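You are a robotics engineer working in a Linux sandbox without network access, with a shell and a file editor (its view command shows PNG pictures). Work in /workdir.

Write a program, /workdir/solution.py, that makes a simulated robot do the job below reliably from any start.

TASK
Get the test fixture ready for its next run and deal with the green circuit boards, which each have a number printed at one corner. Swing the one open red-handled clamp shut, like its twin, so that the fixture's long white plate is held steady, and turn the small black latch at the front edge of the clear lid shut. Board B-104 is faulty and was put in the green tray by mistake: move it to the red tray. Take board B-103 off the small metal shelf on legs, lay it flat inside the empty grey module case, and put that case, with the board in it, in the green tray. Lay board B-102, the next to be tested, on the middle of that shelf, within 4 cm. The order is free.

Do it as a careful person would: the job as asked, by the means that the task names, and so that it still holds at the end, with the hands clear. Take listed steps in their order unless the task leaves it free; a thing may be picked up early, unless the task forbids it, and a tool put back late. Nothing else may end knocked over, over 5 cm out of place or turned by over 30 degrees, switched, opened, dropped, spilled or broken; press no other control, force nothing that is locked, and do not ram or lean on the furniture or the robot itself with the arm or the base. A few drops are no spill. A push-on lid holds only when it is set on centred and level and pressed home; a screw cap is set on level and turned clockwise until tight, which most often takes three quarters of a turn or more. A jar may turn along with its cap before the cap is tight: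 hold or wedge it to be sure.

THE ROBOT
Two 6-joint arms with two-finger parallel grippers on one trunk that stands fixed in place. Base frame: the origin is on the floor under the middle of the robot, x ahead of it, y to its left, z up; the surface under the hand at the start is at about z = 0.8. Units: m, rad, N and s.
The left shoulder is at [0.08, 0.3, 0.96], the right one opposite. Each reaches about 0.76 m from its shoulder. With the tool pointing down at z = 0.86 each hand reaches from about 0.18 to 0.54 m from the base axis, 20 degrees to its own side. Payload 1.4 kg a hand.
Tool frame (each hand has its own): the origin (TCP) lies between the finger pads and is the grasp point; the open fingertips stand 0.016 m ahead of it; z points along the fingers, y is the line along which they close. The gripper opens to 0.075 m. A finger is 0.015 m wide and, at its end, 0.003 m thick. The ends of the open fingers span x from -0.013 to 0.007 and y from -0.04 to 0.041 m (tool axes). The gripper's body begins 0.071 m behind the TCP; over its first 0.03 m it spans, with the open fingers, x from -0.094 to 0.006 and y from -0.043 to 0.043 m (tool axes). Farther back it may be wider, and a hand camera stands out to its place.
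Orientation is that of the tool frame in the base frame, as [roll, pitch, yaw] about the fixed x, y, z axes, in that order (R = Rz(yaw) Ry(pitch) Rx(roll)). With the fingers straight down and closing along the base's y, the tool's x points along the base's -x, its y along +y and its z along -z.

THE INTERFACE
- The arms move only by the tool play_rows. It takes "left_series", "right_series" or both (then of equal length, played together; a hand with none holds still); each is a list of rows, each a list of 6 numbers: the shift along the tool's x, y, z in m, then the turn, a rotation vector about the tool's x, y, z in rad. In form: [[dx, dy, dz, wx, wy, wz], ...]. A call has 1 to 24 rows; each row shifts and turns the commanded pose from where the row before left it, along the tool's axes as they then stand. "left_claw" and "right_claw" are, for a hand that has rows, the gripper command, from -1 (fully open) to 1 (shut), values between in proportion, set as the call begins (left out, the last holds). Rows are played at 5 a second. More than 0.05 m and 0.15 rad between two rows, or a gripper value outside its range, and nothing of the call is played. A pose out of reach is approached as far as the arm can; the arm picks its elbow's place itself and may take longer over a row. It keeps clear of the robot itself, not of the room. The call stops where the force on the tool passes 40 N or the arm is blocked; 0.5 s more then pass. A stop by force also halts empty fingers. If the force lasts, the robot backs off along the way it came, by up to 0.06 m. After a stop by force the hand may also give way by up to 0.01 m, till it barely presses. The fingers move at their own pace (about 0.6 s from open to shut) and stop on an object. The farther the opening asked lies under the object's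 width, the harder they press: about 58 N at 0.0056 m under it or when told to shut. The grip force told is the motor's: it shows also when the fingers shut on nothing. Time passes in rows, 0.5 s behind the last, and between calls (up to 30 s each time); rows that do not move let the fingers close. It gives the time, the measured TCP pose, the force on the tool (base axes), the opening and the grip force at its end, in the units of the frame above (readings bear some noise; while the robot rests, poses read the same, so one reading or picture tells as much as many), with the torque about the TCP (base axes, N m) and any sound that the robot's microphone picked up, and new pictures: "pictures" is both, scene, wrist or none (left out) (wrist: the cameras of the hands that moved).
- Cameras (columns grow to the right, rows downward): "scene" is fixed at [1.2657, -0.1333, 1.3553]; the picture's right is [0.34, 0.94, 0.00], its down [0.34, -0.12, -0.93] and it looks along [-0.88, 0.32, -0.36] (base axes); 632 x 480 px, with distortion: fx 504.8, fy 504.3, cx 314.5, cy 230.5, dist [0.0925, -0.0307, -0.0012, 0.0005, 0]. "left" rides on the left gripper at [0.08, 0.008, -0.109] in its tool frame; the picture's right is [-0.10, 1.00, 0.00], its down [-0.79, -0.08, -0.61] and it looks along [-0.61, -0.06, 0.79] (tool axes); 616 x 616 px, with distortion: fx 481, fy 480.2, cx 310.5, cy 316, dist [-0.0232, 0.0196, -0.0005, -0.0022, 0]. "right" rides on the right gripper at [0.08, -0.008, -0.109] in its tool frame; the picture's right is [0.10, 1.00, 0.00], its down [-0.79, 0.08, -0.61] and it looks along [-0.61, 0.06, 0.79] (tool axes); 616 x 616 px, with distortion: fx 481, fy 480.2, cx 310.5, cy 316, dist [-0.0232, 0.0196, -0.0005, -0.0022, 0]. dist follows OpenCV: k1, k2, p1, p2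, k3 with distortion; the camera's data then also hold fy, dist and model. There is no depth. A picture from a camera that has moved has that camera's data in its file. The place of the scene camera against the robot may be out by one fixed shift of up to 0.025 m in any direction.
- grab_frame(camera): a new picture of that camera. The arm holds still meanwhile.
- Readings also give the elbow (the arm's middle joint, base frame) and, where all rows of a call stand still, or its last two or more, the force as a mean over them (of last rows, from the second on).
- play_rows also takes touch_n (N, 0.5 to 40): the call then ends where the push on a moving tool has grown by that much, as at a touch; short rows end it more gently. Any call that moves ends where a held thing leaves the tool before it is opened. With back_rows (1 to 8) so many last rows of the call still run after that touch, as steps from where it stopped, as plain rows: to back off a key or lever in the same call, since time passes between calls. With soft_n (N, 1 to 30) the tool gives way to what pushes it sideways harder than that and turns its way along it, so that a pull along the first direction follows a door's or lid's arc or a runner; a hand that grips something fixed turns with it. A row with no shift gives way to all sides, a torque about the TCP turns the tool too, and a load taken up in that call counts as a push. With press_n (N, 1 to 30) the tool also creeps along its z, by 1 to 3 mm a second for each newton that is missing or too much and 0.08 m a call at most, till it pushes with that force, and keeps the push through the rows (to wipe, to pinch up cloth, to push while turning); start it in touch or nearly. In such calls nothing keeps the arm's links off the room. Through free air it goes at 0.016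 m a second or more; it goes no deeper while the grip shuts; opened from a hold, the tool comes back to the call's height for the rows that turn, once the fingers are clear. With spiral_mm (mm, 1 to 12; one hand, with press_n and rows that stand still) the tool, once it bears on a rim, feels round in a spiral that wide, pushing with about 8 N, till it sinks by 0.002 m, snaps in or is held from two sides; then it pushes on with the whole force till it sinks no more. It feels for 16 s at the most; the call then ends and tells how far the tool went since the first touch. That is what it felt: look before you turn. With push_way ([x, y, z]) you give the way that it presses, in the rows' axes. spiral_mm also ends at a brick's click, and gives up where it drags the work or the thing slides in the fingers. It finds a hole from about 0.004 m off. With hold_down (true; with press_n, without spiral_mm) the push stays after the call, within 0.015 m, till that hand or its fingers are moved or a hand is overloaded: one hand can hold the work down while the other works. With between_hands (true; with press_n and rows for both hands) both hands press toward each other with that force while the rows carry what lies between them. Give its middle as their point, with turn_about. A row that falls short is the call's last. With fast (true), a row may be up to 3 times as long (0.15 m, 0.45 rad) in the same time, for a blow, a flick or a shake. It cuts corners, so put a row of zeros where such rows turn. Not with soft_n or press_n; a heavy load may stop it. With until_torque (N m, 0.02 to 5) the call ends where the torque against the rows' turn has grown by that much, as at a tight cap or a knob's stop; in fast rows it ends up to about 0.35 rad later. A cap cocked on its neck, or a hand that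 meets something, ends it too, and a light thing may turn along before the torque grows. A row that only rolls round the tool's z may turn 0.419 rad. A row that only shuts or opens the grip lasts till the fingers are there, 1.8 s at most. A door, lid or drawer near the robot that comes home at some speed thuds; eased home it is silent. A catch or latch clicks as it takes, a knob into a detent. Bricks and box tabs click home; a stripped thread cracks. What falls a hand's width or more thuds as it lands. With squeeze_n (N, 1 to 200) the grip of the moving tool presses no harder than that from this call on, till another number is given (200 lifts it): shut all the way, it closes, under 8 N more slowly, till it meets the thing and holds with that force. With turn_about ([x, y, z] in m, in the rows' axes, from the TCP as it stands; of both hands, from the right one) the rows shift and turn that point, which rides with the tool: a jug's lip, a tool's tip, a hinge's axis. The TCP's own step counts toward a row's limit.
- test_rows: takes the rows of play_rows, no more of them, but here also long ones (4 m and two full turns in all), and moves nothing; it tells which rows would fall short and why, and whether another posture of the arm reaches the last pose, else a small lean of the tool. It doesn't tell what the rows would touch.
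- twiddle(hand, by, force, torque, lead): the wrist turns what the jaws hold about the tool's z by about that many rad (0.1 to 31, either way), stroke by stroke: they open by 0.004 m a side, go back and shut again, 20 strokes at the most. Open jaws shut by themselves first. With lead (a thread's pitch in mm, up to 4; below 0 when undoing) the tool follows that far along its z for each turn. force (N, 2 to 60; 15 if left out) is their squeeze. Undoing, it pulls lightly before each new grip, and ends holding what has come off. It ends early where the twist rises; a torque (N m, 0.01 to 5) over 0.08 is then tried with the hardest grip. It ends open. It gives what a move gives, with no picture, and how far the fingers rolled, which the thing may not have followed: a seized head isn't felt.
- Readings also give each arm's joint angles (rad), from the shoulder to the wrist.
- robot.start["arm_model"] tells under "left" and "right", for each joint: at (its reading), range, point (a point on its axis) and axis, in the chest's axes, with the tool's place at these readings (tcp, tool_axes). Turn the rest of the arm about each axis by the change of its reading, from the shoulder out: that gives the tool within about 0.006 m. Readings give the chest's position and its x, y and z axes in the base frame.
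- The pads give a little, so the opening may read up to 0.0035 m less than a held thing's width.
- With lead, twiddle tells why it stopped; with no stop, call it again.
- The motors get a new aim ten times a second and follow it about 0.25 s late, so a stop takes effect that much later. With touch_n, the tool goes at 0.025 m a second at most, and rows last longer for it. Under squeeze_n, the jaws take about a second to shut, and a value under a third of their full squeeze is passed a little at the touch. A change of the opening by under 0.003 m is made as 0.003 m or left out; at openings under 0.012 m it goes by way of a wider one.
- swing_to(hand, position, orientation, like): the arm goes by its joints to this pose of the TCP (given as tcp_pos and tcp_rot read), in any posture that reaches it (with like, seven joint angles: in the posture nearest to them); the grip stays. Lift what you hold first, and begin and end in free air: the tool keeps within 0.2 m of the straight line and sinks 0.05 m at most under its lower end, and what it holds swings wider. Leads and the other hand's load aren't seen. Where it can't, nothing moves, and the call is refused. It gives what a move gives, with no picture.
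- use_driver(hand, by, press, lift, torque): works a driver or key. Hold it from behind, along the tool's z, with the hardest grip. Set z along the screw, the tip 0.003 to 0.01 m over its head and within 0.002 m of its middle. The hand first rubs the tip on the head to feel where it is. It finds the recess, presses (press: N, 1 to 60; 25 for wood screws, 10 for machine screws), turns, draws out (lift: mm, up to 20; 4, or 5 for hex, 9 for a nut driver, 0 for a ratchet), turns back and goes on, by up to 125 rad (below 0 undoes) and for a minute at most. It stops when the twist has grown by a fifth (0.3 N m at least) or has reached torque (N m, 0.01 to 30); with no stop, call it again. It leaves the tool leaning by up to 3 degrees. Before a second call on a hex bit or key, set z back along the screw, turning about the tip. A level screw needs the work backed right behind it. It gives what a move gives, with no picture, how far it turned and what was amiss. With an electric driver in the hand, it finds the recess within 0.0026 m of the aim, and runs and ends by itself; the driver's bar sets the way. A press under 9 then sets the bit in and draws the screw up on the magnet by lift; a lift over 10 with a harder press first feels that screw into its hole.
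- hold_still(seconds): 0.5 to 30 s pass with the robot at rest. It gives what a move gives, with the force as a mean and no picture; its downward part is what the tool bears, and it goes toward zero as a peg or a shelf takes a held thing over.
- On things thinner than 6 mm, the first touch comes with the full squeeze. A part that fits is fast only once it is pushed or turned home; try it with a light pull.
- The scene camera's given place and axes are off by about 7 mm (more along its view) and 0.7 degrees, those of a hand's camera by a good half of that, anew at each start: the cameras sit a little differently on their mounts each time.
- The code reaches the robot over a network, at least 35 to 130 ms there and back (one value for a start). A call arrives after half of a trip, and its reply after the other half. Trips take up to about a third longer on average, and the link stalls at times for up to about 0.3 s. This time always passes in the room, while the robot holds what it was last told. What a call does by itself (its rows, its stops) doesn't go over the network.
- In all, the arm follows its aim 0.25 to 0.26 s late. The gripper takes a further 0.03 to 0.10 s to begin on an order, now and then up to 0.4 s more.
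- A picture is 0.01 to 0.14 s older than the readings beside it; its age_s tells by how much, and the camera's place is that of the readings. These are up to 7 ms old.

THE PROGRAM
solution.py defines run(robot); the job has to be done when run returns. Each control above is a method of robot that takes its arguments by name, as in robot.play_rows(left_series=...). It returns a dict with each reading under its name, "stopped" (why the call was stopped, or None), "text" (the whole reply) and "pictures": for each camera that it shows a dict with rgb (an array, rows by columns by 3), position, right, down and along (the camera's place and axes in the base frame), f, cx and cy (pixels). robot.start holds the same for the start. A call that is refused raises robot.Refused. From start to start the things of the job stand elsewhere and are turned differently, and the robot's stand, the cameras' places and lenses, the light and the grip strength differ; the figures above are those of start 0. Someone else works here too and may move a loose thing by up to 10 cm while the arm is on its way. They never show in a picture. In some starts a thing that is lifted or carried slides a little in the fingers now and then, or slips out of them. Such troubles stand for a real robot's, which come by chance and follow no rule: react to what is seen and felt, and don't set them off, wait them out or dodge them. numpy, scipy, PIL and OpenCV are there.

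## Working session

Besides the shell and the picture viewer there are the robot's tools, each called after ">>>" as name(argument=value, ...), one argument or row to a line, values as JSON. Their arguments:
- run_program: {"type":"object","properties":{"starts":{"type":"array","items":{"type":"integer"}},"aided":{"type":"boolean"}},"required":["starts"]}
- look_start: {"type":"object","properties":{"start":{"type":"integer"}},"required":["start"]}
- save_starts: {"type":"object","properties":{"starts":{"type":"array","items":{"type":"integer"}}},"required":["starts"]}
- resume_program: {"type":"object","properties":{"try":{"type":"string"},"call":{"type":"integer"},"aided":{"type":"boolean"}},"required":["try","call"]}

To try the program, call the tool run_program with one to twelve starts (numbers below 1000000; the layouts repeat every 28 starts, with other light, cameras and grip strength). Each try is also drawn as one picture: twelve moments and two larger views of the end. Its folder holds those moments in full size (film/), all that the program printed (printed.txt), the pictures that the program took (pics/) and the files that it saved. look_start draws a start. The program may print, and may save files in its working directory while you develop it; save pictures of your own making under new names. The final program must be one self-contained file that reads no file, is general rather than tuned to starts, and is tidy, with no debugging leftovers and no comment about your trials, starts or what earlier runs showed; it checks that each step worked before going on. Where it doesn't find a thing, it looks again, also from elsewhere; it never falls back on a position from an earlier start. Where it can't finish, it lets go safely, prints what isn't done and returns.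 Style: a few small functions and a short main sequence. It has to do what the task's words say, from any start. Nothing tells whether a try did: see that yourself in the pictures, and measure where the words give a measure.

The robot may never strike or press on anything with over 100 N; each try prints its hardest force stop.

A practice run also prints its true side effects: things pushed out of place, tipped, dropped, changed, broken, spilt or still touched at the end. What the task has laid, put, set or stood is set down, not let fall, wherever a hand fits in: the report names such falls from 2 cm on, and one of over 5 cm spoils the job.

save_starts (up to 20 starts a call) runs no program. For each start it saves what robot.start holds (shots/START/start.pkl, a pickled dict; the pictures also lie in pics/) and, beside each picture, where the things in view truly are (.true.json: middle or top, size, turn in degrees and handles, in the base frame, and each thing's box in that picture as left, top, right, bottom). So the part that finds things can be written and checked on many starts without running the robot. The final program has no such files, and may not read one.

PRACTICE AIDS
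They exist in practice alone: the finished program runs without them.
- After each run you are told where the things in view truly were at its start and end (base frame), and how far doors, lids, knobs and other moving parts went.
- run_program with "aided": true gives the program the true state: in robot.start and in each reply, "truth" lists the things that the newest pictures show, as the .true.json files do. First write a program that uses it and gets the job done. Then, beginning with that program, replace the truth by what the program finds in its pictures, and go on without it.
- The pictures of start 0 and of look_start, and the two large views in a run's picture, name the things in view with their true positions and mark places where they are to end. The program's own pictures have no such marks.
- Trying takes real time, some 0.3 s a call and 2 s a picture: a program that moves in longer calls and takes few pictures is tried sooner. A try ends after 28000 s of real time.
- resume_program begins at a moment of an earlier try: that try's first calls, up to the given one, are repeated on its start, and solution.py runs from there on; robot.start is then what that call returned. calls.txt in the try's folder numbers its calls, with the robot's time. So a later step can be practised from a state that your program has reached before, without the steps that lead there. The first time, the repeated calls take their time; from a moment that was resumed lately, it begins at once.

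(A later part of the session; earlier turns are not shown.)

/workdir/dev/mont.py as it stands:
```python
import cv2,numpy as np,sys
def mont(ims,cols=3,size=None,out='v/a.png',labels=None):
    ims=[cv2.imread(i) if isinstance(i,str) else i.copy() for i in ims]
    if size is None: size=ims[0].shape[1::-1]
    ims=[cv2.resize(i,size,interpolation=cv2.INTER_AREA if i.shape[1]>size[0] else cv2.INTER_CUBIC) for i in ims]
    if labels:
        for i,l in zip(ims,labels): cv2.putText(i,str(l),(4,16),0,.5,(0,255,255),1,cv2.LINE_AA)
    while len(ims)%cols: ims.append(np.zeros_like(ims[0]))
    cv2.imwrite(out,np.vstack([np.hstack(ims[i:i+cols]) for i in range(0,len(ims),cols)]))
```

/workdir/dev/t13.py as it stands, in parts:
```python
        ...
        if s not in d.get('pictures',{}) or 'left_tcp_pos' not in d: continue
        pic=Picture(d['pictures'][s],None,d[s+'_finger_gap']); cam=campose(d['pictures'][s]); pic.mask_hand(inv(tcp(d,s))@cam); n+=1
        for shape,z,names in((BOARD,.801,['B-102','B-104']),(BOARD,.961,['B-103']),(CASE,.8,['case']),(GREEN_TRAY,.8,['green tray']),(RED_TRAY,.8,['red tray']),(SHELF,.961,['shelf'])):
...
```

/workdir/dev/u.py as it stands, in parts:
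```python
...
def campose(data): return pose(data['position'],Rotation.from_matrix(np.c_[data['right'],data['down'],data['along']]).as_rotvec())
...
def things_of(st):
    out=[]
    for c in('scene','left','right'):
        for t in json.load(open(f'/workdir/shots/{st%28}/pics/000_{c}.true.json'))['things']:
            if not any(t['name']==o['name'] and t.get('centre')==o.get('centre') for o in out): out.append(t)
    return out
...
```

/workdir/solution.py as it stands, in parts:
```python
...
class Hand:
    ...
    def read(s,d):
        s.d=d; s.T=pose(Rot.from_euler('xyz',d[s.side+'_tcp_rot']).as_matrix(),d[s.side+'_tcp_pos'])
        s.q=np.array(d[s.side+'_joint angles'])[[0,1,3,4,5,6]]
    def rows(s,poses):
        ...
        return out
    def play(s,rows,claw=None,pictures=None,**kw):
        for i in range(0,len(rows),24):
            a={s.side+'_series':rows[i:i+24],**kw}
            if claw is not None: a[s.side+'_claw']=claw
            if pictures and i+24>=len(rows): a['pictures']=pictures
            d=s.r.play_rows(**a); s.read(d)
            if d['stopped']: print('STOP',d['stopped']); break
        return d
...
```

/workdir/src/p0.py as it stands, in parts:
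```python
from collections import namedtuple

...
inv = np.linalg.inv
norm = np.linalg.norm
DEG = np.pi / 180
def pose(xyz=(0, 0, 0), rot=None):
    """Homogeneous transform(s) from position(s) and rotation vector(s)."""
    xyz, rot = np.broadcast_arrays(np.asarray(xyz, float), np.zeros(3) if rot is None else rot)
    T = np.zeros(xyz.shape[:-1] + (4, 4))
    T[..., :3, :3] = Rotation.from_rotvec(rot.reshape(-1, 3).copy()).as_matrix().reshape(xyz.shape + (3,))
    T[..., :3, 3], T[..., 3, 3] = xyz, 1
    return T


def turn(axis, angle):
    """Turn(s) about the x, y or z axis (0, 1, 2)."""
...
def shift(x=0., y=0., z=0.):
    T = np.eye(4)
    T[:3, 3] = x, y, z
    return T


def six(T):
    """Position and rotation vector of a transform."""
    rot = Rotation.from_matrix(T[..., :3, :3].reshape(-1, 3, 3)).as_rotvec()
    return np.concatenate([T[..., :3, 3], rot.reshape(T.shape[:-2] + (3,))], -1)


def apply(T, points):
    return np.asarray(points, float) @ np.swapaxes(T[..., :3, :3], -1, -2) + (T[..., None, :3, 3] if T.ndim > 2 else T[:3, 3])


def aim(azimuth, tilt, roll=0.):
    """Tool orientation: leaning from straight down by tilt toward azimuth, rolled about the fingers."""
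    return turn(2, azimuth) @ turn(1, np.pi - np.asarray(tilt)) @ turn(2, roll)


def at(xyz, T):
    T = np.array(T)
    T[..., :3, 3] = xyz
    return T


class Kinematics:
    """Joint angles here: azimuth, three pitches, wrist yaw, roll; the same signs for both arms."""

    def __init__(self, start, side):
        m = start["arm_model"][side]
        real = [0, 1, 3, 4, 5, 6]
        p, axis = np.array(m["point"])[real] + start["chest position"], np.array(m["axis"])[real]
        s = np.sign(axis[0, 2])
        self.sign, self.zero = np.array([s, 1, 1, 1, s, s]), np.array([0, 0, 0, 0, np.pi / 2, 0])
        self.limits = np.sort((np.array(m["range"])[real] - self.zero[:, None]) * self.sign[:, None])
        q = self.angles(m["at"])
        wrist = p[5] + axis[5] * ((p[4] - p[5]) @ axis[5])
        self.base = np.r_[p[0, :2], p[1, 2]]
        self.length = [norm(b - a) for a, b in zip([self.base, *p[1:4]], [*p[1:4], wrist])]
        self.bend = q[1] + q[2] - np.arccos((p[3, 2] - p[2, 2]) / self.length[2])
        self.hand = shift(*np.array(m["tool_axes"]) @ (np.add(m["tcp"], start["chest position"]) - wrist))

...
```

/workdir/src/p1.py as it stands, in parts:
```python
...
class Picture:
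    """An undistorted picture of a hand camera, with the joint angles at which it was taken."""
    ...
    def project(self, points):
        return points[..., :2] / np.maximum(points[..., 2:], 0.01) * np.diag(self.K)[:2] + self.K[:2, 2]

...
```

View /workdir/v/a.png

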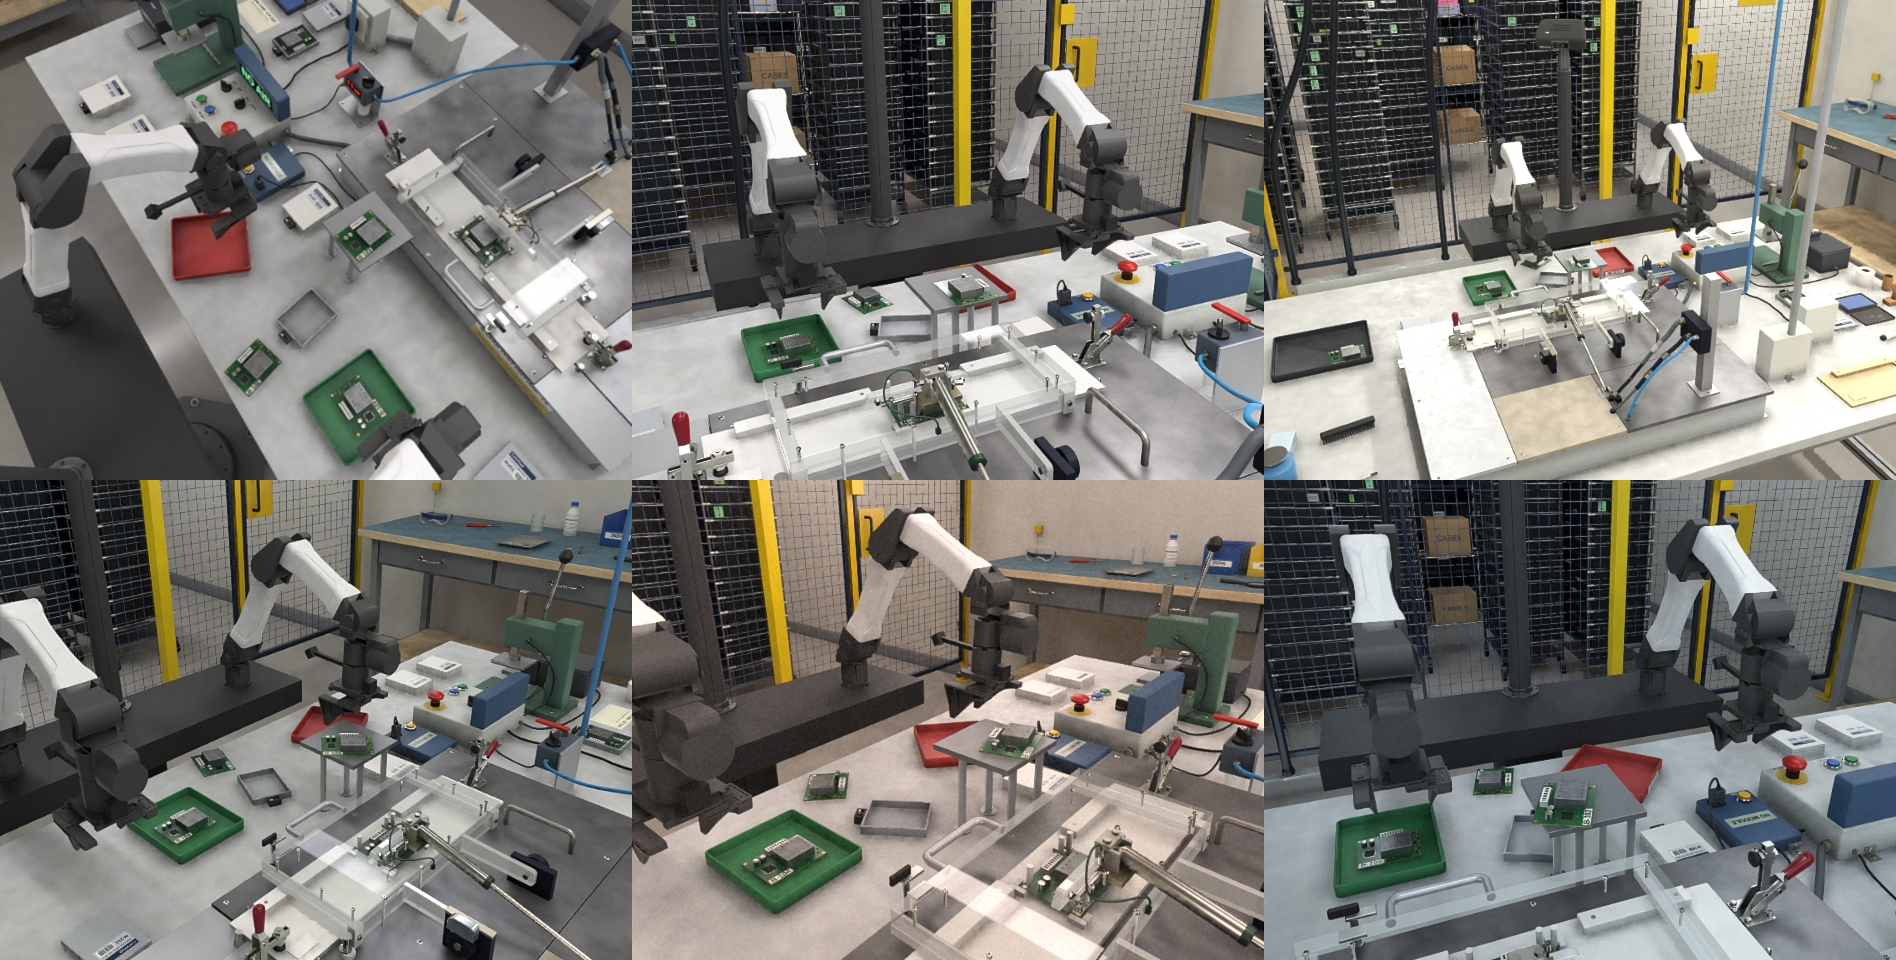

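```bash
cd /workdir; python3 - <<'E'
s=open('/workdir/src/p0.py').read()
s=s[:s.index('class Kinematics')].rstrip()+'\n'
open('/workdir/src/p0.py','w').write(s)
E
cat > src/p2.py <<'E'
from p1 import *

ERRORS = np.repeat([0.04, 0.015, 0.0015, 0.007], [6, 3, 3, 3])


class Arm:
    """One arm: its kinematics, corrected by the errors found so far, and its moves.

    Joints: azimuth, three pitches, wrist yaw, roll. Errors: joint offsets, base shift, camera shift and turn.
    """

    def __init__(self, robot, side):
        self.robot, self.side, self.errors, self.lag, self.held = robot, side, np.zeros(len(ERRORS)), np.zeros(6), None
        model, chest, real = robot.start["arm_model"][side], robot.start["chest position"], [0, 1, 3, 4, 5, 6]
        p, axis = np.array(model["point"])[real] + chest, np.array(model["axis"])[real]
        s = np.sign(axis[0, 2])
        self.sign, self.zero = np.array([s, 1, 1, 1, s, s]), np.array([0, 0, 0, 0, np.pi / 2, 0])
        self.limits = np.sort((np.array(model["range"])[real] - self.zero[:, None]) * self.sign[:, None])
        wrist, q = p[5] + axis[5] * ((p[4] - p[5]) @ axis[5]), self.angles(model["at"])
        self.base = np.r_[p[0, :2], p[1, 2]]
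        self.length = [norm(b - a) for a, b in zip([self.base, *p[1:4]], [*p[1:4], wrist])]
        self.bend = q[1] + q[2] - np.arccos((p[3, 2] - p[2, 2]) / self.length[2])
        self.hand = shift(*np.array(model["tool_axes"]) @ (np.add(model["tcp"], chest) - wrist))
        self.read(robot.start)
        data = robot.start["pictures"][side]
        axes = Rotation.from_matrix(np.c_[data["right"], data["down"], data["along"]])
        self.mount = inv(self.tool()) @ pose(data["position"], axes.as_rotvec())

    def angles(self, reading):
        return (np.array(reading)[[0, 1, 3, 4, 5, 6]] - self.zero) * self.sign

    def read(self, reply):
        self.q, self.gap = self.angles(reply[self.side + "_joint angles"]), reply[self.side + "_finger_gap"]

    def frames(self, q, errors=None):
        """Frames of elbow, wrist pitch, wrist centre and tool at these joint readings."""
        errors, (l0, l1, l2, l3) = self.errors if errors is None else errors, self.length
        q = np.moveaxis(q + errors[..., :6], -1, 0)
        elbow = pose(self.base + errors[..., 6:9]) @ turn(2, q[0]) @ shift(x=l0) @ turn(1, q[1]) @ shift(z=l1) @ turn(1, q[2] - self.bend)
        pitch = elbow @ shift(z=l2) @ turn(1, q[3] + self.bend)
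        wrist = pitch @ shift(z=l3) @ turn(0, q[4])
        return elbow, pitch, wrist, wrist @ turn(2, q[5]) @ self.hand

    def tool(self):
        return self.frames(self.q)[-1]

    def lens(self, errors=None):
        """The camera in the tool's frame."""
        errors = self.errors if errors is None else errors
        return self.mount @ pose(errors[..., 9:12], errors[..., 12:15])

    def camera(self, q, errors=None):
        return self.frames(q, errors)[-1] @ self.lens(errors)

    def solve(self, T):
        """Joint readings for tool pose(s), and the reach in m that is left (below zero: can't be reached)."""
        l0, l1, l2, l3 = self.length
        w = (T @ inv(self.hand))[..., :3, 3] - self.base - self.errors[6:9]
        azimuth = np.arctan2(w[..., 1], w[..., 0])
        R = turn(2, -azimuth) @ T
        pitch = np.arctan2(R[..., 0, 2], R[..., 2, 2]) % (2 * np.pi)
        r, z = np.hypot(w[..., 0], w[..., 1]) - l0 - l3 * np.sin(pitch), w[..., 2] - l3 * np.cos(pitch)
        d = np.hypot(r, z)
        elbow = np.arccos(np.clip((d * d - l1 * l1 - l2 * l2) / (2 * l1 * l2), -1, 1))
        upper = np.arctan2(r, z) - np.arctan2(l2 * np.sin(elbow), l1 + l2 * np.cos(elbow))
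        q = np.stack([azimuth, upper, elbow + self.bend, pitch - upper - elbow - self.bend,
                      -np.arcsin(np.clip(R[..., 1, 2], -1, 1)), np.arctan2(R[..., 1, 0], R[..., 1, 1])], -1) - self.errors[:6]
        play = np.minimum(q - self.limits[:, 0], self.limits[:, 1] - q).min(-1)
        return q, np.minimum(l1 + l2 - d, 0.1 * play)

    def between(self, A, B, step=0.03):
        """Poses from A to B, on an arc about the shoulder and turning evenly."""
        ends = np.array([A, B])[:, :3, 3] - self.base
        ends = np.c_[np.arctan2(ends[:, 1], ends[:, 0]), np.hypot(ends[:, 0], ends[:, 1]), ends[:, 2]]
        start = turn(2, -ends[0, 0]) @ A
        rot, way = six(inv(start) @ turn(2, -ends[1, 0]) @ B)[3:], ends[1] - ends[0]
        rows = int(max(norm(way * (ends[:, 1].max(), 1, 1)), 0.25 * (norm(rot) + abs(way[0]))) / step) + 1
        t = np.arange(1, rows + 1)[:, None] / rows
        azimuth, r, z = (ends[0] + t * way).T
        return at(self.base + np.c_[r * np.cos(azimuth), r * np.sin(azimuth), z], turn(2, azimuth) @ start @ pose(rot=t * rot))

    def play(self, rows, **options):
        reply = self.robot.play_rows(**{self.side + "_series": np.asarray(rows).tolist()}, **options)
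        self.read(reply)
        return reply

    def follow(self, poses, **options):
        """Move through the poses, each joint aimed a little ahead against its friction; returns why it stopped, if it did."""
        for first in range(0, len(poses), 22):
            path = np.vstack([self.q, self.solve(poses[first:first + 22])[0]])
            lags = list(accumulate(np.diff(path, axis=0), lambda lag, dq: np.clip(lag + 3 * dq, -0.005, 0.005), initial=self.lag))
            aims, self.lag = self.frames(path + lags, 0 * ERRORS)[-1], lags[-1]
            rows = six(inv(aims[:-1]) @ aims[1:])
            parts = np.maximum(norm(rows[:, :3], axis=1) / 0.048, norm(rows[:, 3:], axis=1) / 0.145)
            stopped = self.play(np.vstack([rows / np.maximum(parts, 1)[:, None], np.zeros((2, 6))]), **options)["stopped"]
            if stopped:
                return stopped

    def go(self, T, step=0.03, **options):
        return self.follow(self.between(self.tool(), T, step), **options)

    def picture(self):
        return Picture(self.robot.grab_frame(camera=self.side)["pictures"][self.side], self.q, self.gap)
E
sed -i 's/^from collections import namedtuple$/from collections import namedtuple\nfrom itertools import accumulate/' src/p0.py
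cat > build.py <<'E'
"""build.py [dev files...]: joins src/p*.py into solution.py; with dev files, keeps #DEV lines and appends them."""
import sys,glob,re
dev=sys.argv[1:]; out=[]
for f in sorted(glob.glob('/workdir/src/p?.py'))+[f'/workdir/dev/{d}.py' for d in dev]:
    L=[l for l in open(f).read().split('\n') if not re.match(r'from (p\d|u) import \*',l) and (dev or not l.rstrip().endswith('#DEV'))]
    out.append('\n'.join(L).strip('\n'))
open('/workdir/solution.py','w').write('\n\n\n'.join(out)+'\n')
import py_compile; py_compile.compile('/workdir/solution.py',doraise=True); print(sum(o.count('\n')+3 for o in out),'lines')
E
cat > dev/e3.py <<'E'
import pickle
def run(robot):
    np.set_printoptions(precision=2,suppress=True,linewidth=150)
    log=[]; arms=[Arm(robot,s) for s in('left','right')]
    tr=robot.start['truth']; tr=tr['things'] if isinstance(tr,dict) else tr
    rng=np.random.default_rng(2)
    def shot(a,tag):
        d=robot.grab_frame(camera=a.side)['pictures'][a.side]; log.append(dict(tag=tag,side=a.side,q=a.q,gap=a.gap,data=d,lag=a.lag))
    def polar(a,az,r,z,tilt):
        az=-np.sign(a.base[1])*az*DEG
        return at((a.base[0]+r*np.cos(az),a.base[1]+r*np.sin(az),z),aim(az,tilt*DEG))
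    def go(a,T):
        P=a.between(a.tool(),T); m=a.solve(P)[1].min(); s=a.follow(P)
        if s or m<0: print('stop',s,m)
        return (a.tool()[:3,3]-T[:3,3])*1000
    for a in arms: go(a,polar(a,-25,.2,1.03,15))
    for a in arms:
        for v in [(-15,.16,1.02,12),(20,.16,1.02,12),(55,.16,1.02,12),(55,.2,1.07,21),(25,.2,1.07,21),(-5,.2,1.07,21),(0,.22,1.12,31),(35,.22,1.12,31),(35,.2,1.16,42),(0,.2,1.16,42)]:
            e=go(a,polar(a,*v)); shot(a,'survey')
        for n,name in enumerate(('lid latch','console-side clamp lever','pick-off shelf')):
            t=[t for t in tr if t['name']==name]
            if not t: continue
            c=np.array(t[0].get('centre',t[0].get('top'))); cand=[]
            for it in range(1500):
                rad=np.arctan2(*(c-a.base)[1::-1]); dist=rng.uniform(.17,.34)
                R=aim(rad+rng.uniform(-.6,.6),rng.uniform(10,60)*DEG)
                T=at(c-apply(R@a.mount,np.array([0,-.3,1])*dist),R)
                if a.solve(T)[1]>.008 and T[2,3]>1.03 and (T@a.mount)[2,3]>1.04: cand.append((dist,T))
            cand.sort(key=lambda c:c[0])
            for dist,T in cand[:1]:
                go(a,T); shot(a,name)
        go(a,polar(a,-25,.2,1.03,15))
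    pickle.dump(dict(log=log,start={k:v for k,v in robot.start.items()}),open('log.pkl','wb'))
E
python3 build.py e3
```

```text
394 lines
```

>>> run_program(
  starts=[1,2,3,4,8,13,35,44],
  aided=true,
)

```text
start 1: the program ran to its end; ended at 72 s after 53 calls; force stops 0; side effects: none; picture: runs/005_start1/film.png
truly, at the start (base frame, m): console-side clamp lever middle [0.83, 0.241, 0.932], turned to 58.0 degrees (shut 0.0, open 58.0); lid latch middle [0.727, -0.216, 0.936], turned to 90.0 degrees (shut 0.0, open 90.0); circuit board middle [0.45, -0.18, 0.813], turned 90.0 degrees; red tray top [0.381, 0.285, 0.803], turned -116.0 degrees; circuit board middle [0.627, 0.056, 0.97], turned 5.0 degrees; grey module case middle [0.457, 0.021, 0.807], turned 99.0 degrees; green tray top [0.45, -0.18, 0.803], turned 90.0 degrees; circuit board middle [0.318, 0.0, 0.809], turned 12.0 degrees; pick-off shelf top [0.64, 0.076, 0.961], turned 90.0 degrees; reject tray middle [0.381, 0.285, 0.811], turned -116.0 degrees; pass tray middle [0.45, -0.18, 0.811], turned 90.0 degrees; programming plug middle [0.55, 0.345, 0.847], turned 90.0 degrees; flash button middle [0.552, 0.398, 0.835], slid to -0.0 (shut 0.0, open 0.004); electronics module middle [0.612, 0.235, 0.81], turned 93.0 degrees; module cover middle [0.62, 0.235, 0.818], turned 93.0 degrees; emergency stop button middle [0.56, 0.485, 0.886], slid to 0.0 (shut 0.0, open 0.008)
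truly, at the end (base frame, m): console-side clamp lever middle [0.83, 0.241, 0.932], turned to 58.0 degrees (shut 0.0, open 58.0); lid latch middle [0.727, -0.216, 0.936], turned to 90.0 degrees (shut 0.0, open 90.0); circuit board middle [0.45, -0.18, 0.813], turned 90.0 degrees; red tray top [0.381, 0.285, 0.803], turned -116.0 degrees; circuit board middle [0.627, 0.056, 0.97], turned 5.0 degrees; grey module case middle [0.457, 0.021, 0.807], turned 99.0 degrees; green tray top [0.45, -0.18, 0.803], turned 90.0 degrees; circuit board middle [0.318, 0.0, 0.809], turned 12.0 degrees; pick-off shelf top [0.64, 0.076, 0.961], turned 90.0 degrees; reject tray middle [0.381, 0.285, 0.811], turned -116.0 degrees; module cover middle [0.37, 0.65, 0.818], turned 90.0 degrees; programming plug middle [0.55, 0.345, 0.847], turned 90.0 degrees; pass tray middle [0.45, -0.18, 0.811], turned 90.0 degrees; emergency stop button middle [0.56, 0.485, 0.886], slid to 0.0 (shut 0.0, open 0.008); flash button middle [0.552, 0.398, 0.835], slid to -0.0 (shut 0.0, open 0.004); electronics module middle [0.362, 0.65, 0.81], turned 90.0 degrees
truly, parts that move: console-side clamp lever turns from 0 (shut) to 58 (open) degrees: 58 at the start, 58 to 58 on the way, 58 at the end; lid latch turns from 0 (shut) to 90 (open) degrees: 90 at the start, 90 to 90 on the way, 90 at the end; flash button slides from 0 (shut) to 4 (open) mm: -0 at the start, -0 to -0 on the way, -0 at the end; emergency stop button slides from 0 (shut) to 8 (open) mm: 0 at the start, 0 to 0 on the way, 0 at the end; reset button slides from 0 (shut) to 4 (open) mm: -0 at the start, -0 to -0 on the way, -0 at the end; console-side clamp arm turns from 0 (shut) to 90 (open) degrees: 88 at the start, 88 to 88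 on the way, 88 at the end; sprung pressure fingers slides from 0 (shut) to 3 (open) mm: 1.4 at the start, 1.4 to 1.4 on the way, 1.4 at the end; tray-side clamp lever turns from 0 (shut) to 58 (open) degrees: -0 at the start, -0 to -0 on the way, -0 at the end

start 2: the program ran to its end; ended at 71 s after 53 calls; force stops 0; side effects: none; picture: runs/005_start2/film.png
truly, at the start (base frame, m): console-side clamp lever middle [0.78, 0.091, 0.932], turned to 58.0 degrees (shut 0.0, open 58.0); lid latch middle [0.677, -0.366, 0.936], turned to 90.0 degrees (shut 0.0, open 90.0); circuit board middle [0.4, -0.33, 0.813], turned 90.0 degrees; circuit board middle [0.615, -0.077, 0.97], turned 2.0 degrees; grey module case middle [0.42, -0.121, 0.807], turned 158.0 degrees; green tray top [0.4, -0.33, 0.803], turned 90.0 degrees; circuit board middle [0.268, -0.143, 0.809], turned -166.0 degrees; pick-off shelf top [0.59, -0.074, 0.961], turned 90.0 degrees; pass tray middle [0.4, -0.33, 0.811], turned 90.0 degrees; emergency stop button middle [0.51, 0.335, 0.886], slid to 0.0 (shut 0.0, open 0.008); flash button middle [0.502, 0.248, 0.835], slid to -0.0 (shut 0.0, open 0.004); programming plug middle [0.5, 0.195, 0.847], turned 90.0 degrees; reset button middle [0.505, 0.425, 0.867], slid to -0.0 (shut 0.0, open 0.004); start button middle [0.505, 0.465, 0.867], slid to -0.0 (shut 0.0, open 0.004); module cover middle [0.32, 0.5, 0.818], turned 90.0 degrees; electronics module middle [0.312, 0.5, 0.81], turned 90.0 degrees
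truly, at the end (base frame, m): console-side clamp lever middle [0.78, 0.091, 0.932], turned to 58.0 degrees (shut 0.0, open 58.0); lid latch middle [0.677, -0.366, 0.936], turned to 90.0 degrees (shut 0.0, open 90.0); circuit board middle [0.4, -0.33, 0.813], turned 90.0 degrees; circuit board middle [0.615, -0.077, 0.97], turned 2.0 degrees; grey module case middle [0.42, -0.121, 0.807], turned 158.0 degrees; green tray top [0.4, -0.33, 0.803], turned 90.0 degrees; circuit board middle [0.268, -0.143, 0.809], turned -166.0 degrees; pick-off shelf top [0.59, -0.074, 0.961], turned 90.0 degrees; module cover middle [0.32, 0.5, 0.818], turned 90.0 degrees; electronics module middle [0.312, 0.5, 0.81], turned 90.0 degrees; pass tray middle [0.4, -0.33, 0.811], turned 90.0 degrees; emergency stop button middle [0.51, 0.335, 0.886], slid to 0.0 (shut 0.0, open 0.008); reset button middle [0.505, 0.425, 0.867], slid to -0.0 (shut 0.0, open 0.004); start button middle [0.505, 0.465, 0.867], slid to -0.0 (shut 0.0, open 0.004); flash button middle [0.502, 0.248, 0.835], slid to -0.0 (shut 0.0, open 0.004); module cover middle [0.32, 0.65, 0.818], turned 90.0 degrees
truly, parts that move: console-side clamp lever turns from 0 (shut) to 58 (open) degrees: 58 at the start, 58 to 58 on the way, 58 at the end; lid latch turns from 0 (shut) to 90 (open) degrees: 90 at the start, 90 to 90 on the way, 90 at the end; emergency stop button slides from 0 (shut) to 8 (open) mm: 0 at the start, 0 to 0 on the way, 0 at the end; flash button slides from 0 (shut) to 4 (open) mm: -0 at the start, -0 to -0 on the way, -0 at the end; reset button slides from 0 (shut) to 4 (open) mm: -0 at the start, -0 to -0 on the way, -0 at the end; start button slides from 0 (shut) to 4 (open) mm: -0 at the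 start, -0 to -0 on the way, -0 at the end; console-side clamp arm turns from 0 (shut) to 90 (open) degrees: 88 at the start, 88 to 88 on the way, 88 at the end; air regulator knob turns from 0 (shut) to 270 (open) degrees: 225 at the start, 225 to 225 on the way, 225 at the end

start 3: the program ran to its end; ended at 75 s after 55 calls; force stops 0; side effects: none; picture: runs/005_start3/film.png
truly, at the start (base frame, m): console-side clamp lever middle [0.78, -0.009, 0.932], turned to 58.0 degrees (shut 0.0, open 58.0); lid latch middle [0.677, -0.466, 0.936], turned to 90.0 degrees (shut 0.0, open 90.0); circuit board middle [0.4, -0.43, 0.813], turned 90.0 degrees; circuit board middle [0.621, -0.197, 0.97], turned 179.0 degrees; grey module case middle [0.425, -0.211, 0.807], turned -28.0 degrees; green tray top [0.4, -0.43, 0.803], turned 90.0 degrees; circuit board middle [0.265, -0.228, 0.809], turned -57.0 degrees; pick-off shelf top [0.59, -0.174, 0.961], turned 90.0 degrees; reset button middle [0.505, 0.325, 0.867], slid to -0.0 (shut 0.0, open 0.004); start button middle [0.505, 0.365, 0.867], slid to -0.0 (shut 0.0, open 0.004); emergency stop button middle [0.51, 0.235, 0.886], slid to 0.0 (shut 0.0, open 0.008); module cover middle [0.32, 0.4, 0.818], turned 90.0 degrees; pass tray middle [0.4, -0.43, 0.811], turned 90.0 degrees; electronics module middle [0.312, 0.4, 0.81], turned 90.0 degrees; tester mode dial middle [0.575, 0.3, 0.869], turned to 0.0 degrees (shut 0.0, open 60.0); flash button middle [0.502, 0.148, 0.835], slid to -0.0 (shut 0.0, open 0.004)
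truly, at the end (base frame, m): console-side clamp lever middle [0.78, -0.009, 0.932], turned to 58.0 degrees (shut 0.0, open 58.0); lid latch middle [0.677, -0.466, 0.936], turned to 90.0 degrees (shut 0.0, open 90.0); circuit board middle [0.4, -0.43, 0.813], turned 90.0 degrees; circuit board middle [0.621, -0.197, 0.97], turned 179.0 degrees; grey module case middle [0.425, -0.211, 0.807], turned -28.0 degrees; green tray top [0.4, -0.43, 0.803], turned 90.0 degrees; circuit board middle [0.265, -0.228, 0.809], turned -57.0 degrees; pick-off shelf top [0.59, -0.174, 0.961], turned 90.0 degrees; module cover middle [0.32, 0.4, 0.818], turned 90.0 degrees; electronics module middle [0.312, 0.4, 0.81], turned 90.0 degrees; pass tray middle [0.4, -0.43, 0.811], turned 90.0 degrees; module cover middle [0.32, 0.55, 0.818], turned 90.0 degrees; electronics module middle [0.312, 0.55, 0.81], turned 90.0 degrees; emergency stop button middle [0.51, 0.235, 0.886], slid to 0.0 (shut 0.0, open 0.008); press ram middle [0.555, 0.525, 0.944], slid to -0.0 (shut 0.0, open 0.06); press lever middle [0.606, 0.571, 1.084], turned to -0.0 degrees (shut 0.0, open 100.0)
truly, parts that move: console-side clamp lever turns from 0 (shut) to 58 (open) degrees: 58 at the start, 58 to 58 on the way, 58 at the end; lid latch turns from 0 (shut) to 90 (open) degrees: 90 at the start, 90 to 90 on the way, 90 at the end; reset button slides from 0 (shut) to 4 (open) mm: -0 at the start, -0 to -0 on the way, -0 at the end; start button slides from 0 (shut) to 4 (open) mm: -0 at the start, -0 to -0 on the way, -0 at the end; emergency stop button slides from 0 (shut) to 8 (open) mm: 0 at the start, 0 to 0 on the way, 0 at the end; tester mode dial turns from 0 (shut) to 60 (open) degrees: 0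 at the start, 0 to 0 on the way, 0 at the end; flash button slides from 0 (shut) to 4 (open) mm: -0 at the start, -0 to -0 on the way, -0 at the end; press ram slides from 0 (shut) to 60 (open) mm: -0 at the start, -0 to -0 on the way, -0 at the end

start 4: the program ran to its end; ended at 74 s after 55 calls; force stops 0; side effects: none; picture: runs/005_start4/film.png
truly, at the start (base frame, m): console-side clamp lever middle [0.78, 0.391, 0.932], turned to 58.0 degrees (shut 0.0, open 58.0); lid latch middle [0.677, -0.066, 0.936], turned to 90.0 degrees (shut 0.0, open 90.0); circuit board middle [0.4, -0.03, 0.813], turned 90.0 degrees; red tray top [0.339, 0.386, 0.803], turned -81.0 degrees; circuit board middle [0.619, 0.189, 0.97], turned -99.0 degrees; grey module case middle [0.404, 0.174, 0.807], turned -89.0 degrees; green tray top [0.4, -0.03, 0.803], turned 90.0 degrees; circuit board middle [0.242, 0.151, 0.809], turned 51.0 degrees; pick-off shelf top [0.59, 0.226, 0.961], turned 90.0 degrees; reject tray middle [0.339, 0.386, 0.811], turned -81.0 degrees; grey case cover middle [0.55, -0.285, 0.806], turned 94.0 degrees; electronics module middle [0.562, 0.385, 0.81], turned 93.0 degrees; module cover middle [0.57, 0.385, 0.818], turned 93.0 degrees; programming plug middle [0.5, 0.495, 0.847], turned 90.0 degrees; programming lead middle [0.622, 0.423, 0.813]; flash button middle [0.502, 0.548, 0.835], slid to -0.0 (shut 0.0, open 0.004)
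truly, at the end (base frame, m): console-side clamp lever middle [0.78, 0.391, 0.932], turned to 58.0 degrees (shut 0.0, open 58.0); lid latch middle [0.677, -0.066, 0.936], turned to 90.0 degrees (shut 0.0, open 90.0); circuit board middle [0.4, -0.03, 0.813], turned 90.0 degrees; circuit board middle [0.619, 0.189, 0.97], turned -99.0 degrees; grey module case middle [0.404, 0.174, 0.807], turned -89.0 degrees; green tray top [0.4, -0.03, 0.803], turned 90.0 degrees; circuit board middle [0.242, 0.151, 0.809], turned 51.0 degrees; pick-off shelf top [0.59, 0.226, 0.961], turned 90.0 degrees; reject tray middle [0.339, 0.386, 0.811], turned -81.0 degrees; programming plug middle [0.5, 0.495, 0.847], turned 90.0 degrees; flash button middle [0.502, 0.548, 0.835], slid to -0.0 (shut 0.0, open 0.004); module cover middle [0.57, 0.385, 0.818], turned 93.0 degrees; electronics module middle [0.562, 0.385, 0.81], turned 93.0 degrees; grey case cover middle [0.55, -0.285, 0.806], turned 94.0 degrees; emergency stop button middle [0.51, 0.635, 0.886], slid to 0.0 (shut 0.0, open 0.008); board tray middle [0.57, -0.545, 0.811], turned 90.0 degrees
truly, parts that move: console-side clamp lever turns from 0 (shut) to 58 (open) degrees: 58 at the start, 58 to 58 on the way, 58 at the end; lid latch turns from 0 (shut) to 90 (open) degrees: 90 at the start, 90 to 90 on the way, 90 at the end; flash button slides from 0 (shut) to 4 (open) mm: -0 at the start, -0 to -0 on the way, -0 at the end; emergency stop button slides from 0 (shut) to 8 (open) mm: 0 at the start, 0 to 0 on the way, 0 at the end; sprung pressure fingers slides from 0 (shut) to 3 (open) mm: 1.4 at the start, 1.4 to 1.4 on the way, 1.4 at the end; acrylic fixture lid turns from 0 (shut) to 72 (open) degrees: -0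 at the start, -0 to -0 on the way, -0 at the end; tray-side clamp arm turns from 0 (shut) to 90 (open) degrees: 0 at the start, 0 to 0 on the way, 0 at the end; tray-side clamp lever turns from 0 (shut) to 58 (open) degrees: -0 at the start, -0 to -0 on the way, -0 at the end

start 8: the program ran to its end; ended at 69 s after 53 calls; force stops 0; side effects: none; picture: runs/005_start8/film.png
truly, at the start (base frame, m): console-side clamp lever middle [0.83, 0.241, 0.932], turned to 58.0 degrees (shut 0.0, open 58.0); lid latch middle [0.727, -0.216, 0.936], turned to 90.0 degrees (shut 0.0, open 90.0); circuit board middle [0.45, -0.18, 0.813], turned 90.0 degrees; red tray top [0.394, 0.271, 0.803], turned 50.0 degrees; circuit board middle [0.662, 0.076, 0.97], turned 108.0 degrees; grey module case middle [0.493, -0.007, 0.807], turned 125.0 degrees; green tray top [0.45, -0.18, 0.803], turned 90.0 degrees; circuit board middle [0.323, -0.003, 0.809], turned -44.0 degrees; pick-off shelf top [0.64, 0.076, 0.961], turned 90.0 degrees; reject tray middle [0.394, 0.271, 0.811], turned 50.0 degrees; pass tray middle [0.45, -0.18, 0.811], turned 90.0 degrees; programming plug middle [0.55, 0.345, 0.847], turned 90.0 degrees; flash button middle [0.552, 0.398, 0.835], slid to -0.0 (shut 0.0, open 0.004); electronics module middle [0.612, 0.235, 0.81], turned 93.0 degrees; module cover middle [0.62, 0.235, 0.818], turned 93.0 degrees; emergency stop button middle [0.56, 0.485, 0.886], slid to 0.0 (shut 0.0, open 0.008)
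truly, at the end (base frame, m): console-side clamp lever middle [0.83, 0.241, 0.932], turned to 58.0 degrees (shut 0.0, open 58.0); lid latch middle [0.727, -0.216, 0.936], turned to 90.0 degrees (shut 0.0, open 90.0); circuit board middle [0.45, -0.18, 0.813], turned 90.0 degrees; circuit board middle [0.662, 0.076, 0.97], turned 108.0 degrees; grey module case middle [0.493, -0.007, 0.807], turned 125.0 degrees; green tray top [0.45, -0.18, 0.803], turned 90.0 degrees; circuit board middle [0.323, -0.003, 0.809], turned -44.0 degrees; pick-off shelf top [0.64, 0.076, 0.961], turned 90.0 degrees; reject tray middle [0.394, 0.271, 0.811], turned 50.0 degrees; programming plug middle [0.55, 0.345, 0.847], turned 90.0 degrees; module cover middle [0.37, 0.65, 0.818], turned 90.0 degrees; emergency stop button middle [0.56, 0.485, 0.886], slid to 0.0 (shut 0.0, open 0.008); flash button middle [0.552, 0.398, 0.835], slid to -0.0 (shut 0.0, open 0.004); pass tray middle [0.45, -0.18, 0.811], turned 90.0 degrees; electronics module middle [0.362, 0.65, 0.81], turned 90.0 degrees; reset button middle [0.555, 0.575, 0.867], slid to -0.0 (shut 0.0, open 0.004)
truly, parts that move: console-side clamp lever turns from 0 (shut) to 58 (open) degrees: 58 at the start, 58 to 58 on the way, 58 at the end; lid latch turns from 0 (shut) to 90 (open) degrees: 90 at the start, 90 to 90 on the way, 90 at the end; flash button slides from 0 (shut) to 4 (open) mm: -0 at the start, -0 to -0 on the way, -0 at the end; emergency stop button slides from 0 (shut) to 8 (open) mm: 0 at the start, 0 to 0 on the way, 0 at the end; console-side clamp arm turns from 0 (shut) to 90 (open) degrees: 88 at the start, 88 to 88 on the way, 88 at the end; air regulator knob turns from 0 (shut) to 270 (open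) degrees: 225 at the start, 225 to 225 on the way, 225 at the end; sprung pressure fingers slides from 0 (shut) to 3 (open) mm: 1.4 at the start, 1.4 to 1.4 on the way, 1.4 at the end; reset button slides from 0 (shut) to 4 (open) mm: -0 at the start, -0 to -0 on the way, -0 at the end

start 13: the program ran to its end; ended at 69 s after 53 calls; force stops 0; side effects: none; picture: runs/005_start13/film.png
truly, at the start (base frame, m): console-side clamp lever middle [0.78, 0.091, 0.932], turned to 58.0 degrees (shut 0.0, open 58.0); lid latch middle [0.677, -0.366, 0.936], turned to 90.0 degrees (shut 0.0, open 90.0); circuit board middle [0.4, -0.33, 0.813], turned 90.0 degrees; circuit board middle [0.608, -0.112, 0.97], turned 154.0 degrees; grey module case middle [0.447, -0.111, 0.807], turned 67.0 degrees; green tray top [0.4, -0.33, 0.803], turned 90.0 degrees; circuit board middle [0.251, -0.134, 0.809], turned -16.0 degrees; pick-off shelf top [0.59, -0.074, 0.961], turned 90.0 degrees; pass tray middle [0.4, -0.33, 0.811], turned 90.0 degrees; emergency stop button middle [0.51, 0.335, 0.886], slid to 0.0 (shut 0.0, open 0.008); flash button middle [0.502, 0.248, 0.835], slid to -0.0 (shut 0.0, open 0.004); programming plug middle [0.5, 0.195, 0.847], turned 90.0 degrees; reset button middle [0.505, 0.425, 0.867], slid to -0.0 (shut 0.0, open 0.004); start button middle [0.505, 0.465, 0.867], slid to -0.0 (shut 0.0, open 0.004); module cover middle [0.32, 0.5, 0.818], turned 90.0 degrees; electronics module middle [0.312, 0.5, 0.81], turned 90.0 degrees
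truly, at the end (base frame, m): console-side clamp lever middle [0.78, 0.091, 0.932], turned to 58.0 degrees (shut 0.0, open 58.0); lid latch middle [0.677, -0.366, 0.936], turned to 90.0 degrees (shut 0.0, open 90.0); circuit board middle [0.4, -0.33, 0.813], turned 90.0 degrees; circuit board middle [0.593, -0.086, 0.97], turned 154.0 degrees; grey module case middle [0.447, -0.111, 0.807], turned 67.0 degrees; green tray top [0.4, -0.33, 0.803], turned 90.0 degrees; circuit board middle [0.251, -0.134, 0.809], turned -16.0 degrees; pick-off shelf top [0.59, -0.074, 0.961], turned 90.0 degrees; module cover middle [0.32, 0.5, 0.818], turned 90.0 degrees; electronics module middle [0.312, 0.5, 0.81], turned 90.0 degrees; pass tray middle [0.4, -0.33, 0.811], turned 90.0 degrees; emergency stop button middle [0.51, 0.335, 0.886], slid to 0.0 (shut 0.0, open 0.008); reset button middle [0.505, 0.425, 0.867], slid to -0.0 (shut 0.0, open 0.004); start button middle [0.505, 0.465, 0.867], slid to -0.0 (shut 0.0, open 0.004); module cover middle [0.32, 0.65, 0.818], turned 90.0 degrees; flash button middle [0.502, 0.248, 0.835], slid to -0.0 (shut 0.0, open 0.004)
truly, parts that move: console-side clamp lever turns from 0 (shut) to 58 (open) degrees: 58 at the start, 58 to 58 on the way, 58 at the end; lid latch turns from 0 (shut) to 90 (open) degrees: 90 at the start, 90 to 90 on the way, 90 at the end; emergency stop button slides from 0 (shut) to 8 (open) mm: 0 at the start, 0 to 0 on the way, 0 at the end; flash button slides from 0 (shut) to 4 (open) mm: -0 at the start, -0 to -0 on the way, -0 at the end; reset button slides from 0 (shut) to 4 (open) mm: -0 at the start, -0 to -0 on the way, -0 at the end; start button slides from 0 (shut) to 4 (open) mm: -0 at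 the start, -0 to -0 on the way, -0 at the end; console-side clamp arm turns from 0 (shut) to 90 (open) degrees: 88 at the start, 88 to 88 on the way, 88 at the end; air regulator knob turns from 0 (shut) to 270 (open) degrees: 225 at the start, 225 to 225 on the way, 225 at the end

start 35: the program ran to its end; ended at 69 s after 53 calls; force stops 0; side effects: none; picture: runs/005_start35/film.png
truly, at the start (base frame, m): console-side clamp lever middle [0.78, 0.191, 0.932], turned to 58.0 degrees (shut 0.0, open 58.0); lid latch middle [0.677, -0.266, 0.936], turned to 90.0 degrees (shut 0.0, open 90.0); circuit board middle [0.4, -0.23, 0.813], turned 90.0 degrees; red tray top [0.319, 0.207, 0.803], turned -173.0 degrees; circuit board middle [0.61, -0.002, 0.97], turned -17.0 degrees; grey module case middle [0.426, -0.023, 0.807], turned -32.0 degrees; green tray top [0.4, -0.23, 0.803], turned 90.0 degrees; circuit board middle [0.264, -0.046, 0.809], turned -78.0 degrees; pick-off shelf top [0.59, 0.026, 0.961], turned 90.0 degrees; pass tray middle [0.4, -0.23, 0.811], turned 90.0 degrees; programming plug middle [0.5, 0.295, 0.847], turned 90.0 degrees; flash button middle [0.502, 0.348, 0.835], slid to -0.0 (shut 0.0, open 0.004); reject tray middle [0.319, 0.207, 0.811], turned -173.0 degrees; emergency stop button middle [0.51, 0.435, 0.886], slid to 0.0 (shut 0.0, open 0.008); electronics module middle [0.562, 0.185, 0.81], turned 93.0 degrees; module cover middle [0.57, 0.185, 0.818], turned 93.0 degrees
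truly, at the end (base frame, m): console-side clamp lever middle [0.78, 0.191, 0.932], turned to 58.0 degrees (shut 0.0, open 58.0); lid latch middle [0.677, -0.266, 0.936], turned to 90.0 degrees (shut 0.0, open 90.0); circuit board middle [0.4, -0.23, 0.813], turned 90.0 degrees; red tray top [0.319, 0.207, 0.803], turned -173.0 degrees; circuit board middle [0.61, -0.002, 0.97], turned -17.0 degrees; grey module case middle [0.426, -0.023, 0.807], turned -32.0 degrees; green tray top [0.4, -0.23, 0.803], turned 90.0 degrees; circuit board middle [0.264, -0.046, 0.809], turned -78.0 degrees; pick-off shelf top [0.59, 0.026, 0.961], turned 90.0 degrees; reject tray middle [0.319, 0.207, 0.811], turned -173.0 degrees; module cover middle [0.32, 0.6, 0.818], turned 90.0 degrees; pass tray middle [0.4, -0.23, 0.811], turned 90.0 degrees; emergency stop button middle [0.51, 0.435, 0.886], slid to 0.0 (shut 0.0, open 0.008); electronics module middle [0.312, 0.6, 0.81], turned 90.0 degrees; flash button middle [0.502, 0.348, 0.835], slid to -0.0 (shut 0.0, open 0.004); programming plug middle [0.5, 0.295, 0.847], turned 90.0 degrees
truly, parts that move: console-side clamp lever turns from 0 (shut) to 58 (open) degrees: 58 at the start, 58 to 58 on the way, 58 at the end; lid latch turns from 0 (shut) to 90 (open) degrees: 90 at the start, 90 to 90 on the way, 90 at the end; flash button slides from 0 (shut) to 4 (open) mm: -0 at the start, -0 to -0 on the way, -0 at the end; emergency stop button slides from 0 (shut) to 8 (open) mm: 0 at the start, 0 to 0 on the way, 0 at the end; reset button slides from 0 (shut) to 4 (open) mm: -0 at the start, -0 to -0 on the way, -0 at the end; console-side clamp arm turns from 0 (shut) to 90 (open) degrees: 88 at the start, 88 to 88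 on the way, 88 at the end; air regulator knob turns from 0 (shut) to 270 (open) degrees: 225 at the start, 225 to 225 on the way, 225 at the end; air valve lever turns from 0 (shut) to 90 (open) degrees: 0 at the start, 0 to 0 on the way, 0 at the end

start 44: the program ran to its end; ended at 79 s after 55 calls; force stops 0; side effects: none; picture: runs/005_start44/film.png
truly, at the start (base frame, m): console-side clamp lever middle [0.78, 0.391, 0.932], turned to 58.0 degrees (shut 0.0, open 58.0); lid latch middle [0.677, -0.066, 0.936], turned to 90.0 degrees (shut 0.0, open 90.0); circuit board middle [0.4, -0.03, 0.813], turned 90.0 degrees; red tray top [0.379, 0.406, 0.803], turned 161.0 degrees; circuit board middle [0.601, 0.215, 0.97], turned 138.0 degrees; grey module case middle [0.441, 0.171, 0.807], turned -63.0 degrees; green tray top [0.4, -0.03, 0.803], turned 90.0 degrees; circuit board middle [0.296, 0.156, 0.809], turned 97.0 degrees; pick-off shelf top [0.59, 0.226, 0.961], turned 90.0 degrees; reject tray middle [0.379, 0.406, 0.811], turned 161.0 degrees; grey case cover middle [0.55, -0.285, 0.806], turned 94.0 degrees; electronics module middle [0.562, 0.385, 0.81], turned 93.0 degrees; module cover middle [0.57, 0.385, 0.818], turned 93.0 degrees; programming plug middle [0.5, 0.495, 0.847], turned 90.0 degrees; programming lead middle [0.622, 0.423, 0.813]; flash button middle [0.502, 0.548, 0.835], slid to -0.0 (shut 0.0, open 0.004)
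truly, at the end (base frame, m): console-side clamp lever middle [0.78, 0.391, 0.932], turned to 58.0 degrees (shut 0.0, open 58.0); lid latch middle [0.677, -0.066, 0.936], turned to 90.0 degrees (shut 0.0, open 90.0); circuit board middle [0.4, -0.03, 0.813], turned 90.0 degrees; circuit board middle [0.601, 0.215, 0.97], turned 138.0 degrees; grey module case middle [0.441, 0.171, 0.807], turned -63.0 degrees; green tray top [0.4, -0.03, 0.803], turned 90.0 degrees; circuit board middle [0.296, 0.156, 0.809], turned 97.0 degrees; pick-off shelf top [0.59, 0.226, 0.961], turned 90.0 degrees; reject tray middle [0.379, 0.406, 0.811], turned 161.0 degrees; programming plug middle [0.5, 0.495, 0.847], turned 90.0 degrees; flash button middle [0.502, 0.548, 0.835], slid to -0.0 (shut 0.0, open 0.004); module cover middle [0.57, 0.385, 0.818], turned 93.0 degrees; grey case cover middle [0.55, -0.285, 0.806], turned 94.0 degrees; electronics module middle [0.562, 0.385, 0.81], turned 93.0 degrees; emergency stop button middle [0.51, 0.635, 0.886], slid to 0.0 (shut 0.0, open 0.008); board tray middle [0.57, -0.545, 0.811], turned 90.0 degrees
truly, parts that move: console-side clamp lever turns from 0 (shut) to 58 (open) degrees: 58 at the start, 58 to 58 on the way, 58 at the end; lid latch turns from 0 (shut) to 90 (open) degrees: 90 at the start, 90 to 90 on the way, 90 at the end; flash button slides from 0 (shut) to 4 (open) mm: -0 at the start, -0 to -0 on the way, -0 at the end; emergency stop button slides from 0 (shut) to 8 (open) mm: 0 at the start, 0 to 0 on the way, 0 at the end; sprung pressure fingers slides from 0 (shut) to 3 (open) mm: 1.4 at the start, 1.4 to 1.4 on the way, 1.4 at the end; acrylic fixture lid turns from 0 (shut) to 72 (open) degrees: -0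 at the start, -0 to -0 on the way, -0 at the end; tray-side clamp arm turns from 0 (shut) to 90 (open) degrees: 0 at the start, 0 to 0 on the way, 0 at the end; tray-side clamp lever turns from 0 (shut) to 58 (open) degrees: -0 at the start, -0 to -0 on the way, -0 at the end
```

```bash
cd /workdir; cat runs/005_start*/printed.txt | head; cat > dev/t15.py <<'E'
from u import *
st=int(sys.argv[1]); D=pickle.load(open(f'runs/005_start{st}/log.pkl','rb'))
mont([l['data']['rgb'][:470,:,::-1] for l in D['log'] if l['tag']=='survey'],cols=5,size=(340,260))
ims=[]
for st in (1,2,3,4,8,13,35,44):
    D=pickle.load(open(f'runs/005_start{st}/log.pkl','rb')); tr={t['name']:t for t in things_of(st)}
    for name in('lid latch','console-side clamp lever'):
        L=[l for l in D['log'] if l['tag']==name]; c=np.array(tr[name]['centre'])
        l=min(L,key=lambda l:norm(l['data']['position']-c)); p=Picture(l['data'],0,0); u,v=p.project(apply(inv(campose(l['data'])),c)).astype(int); r=80 if name[0]=='l' else 130
        ims.append(np.pad(p.rgb,((200,200),(200,200),(0,0)))[v+200-r:v+200+r,u+200-r:u+200+r,::-1].astype(np.uint8))
mont(ims[::2]+ims[1::2],cols=4,size=(380,380),out='v/b.png')
E
python3 dev/t15.py 35
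```

```text
(no output)
```

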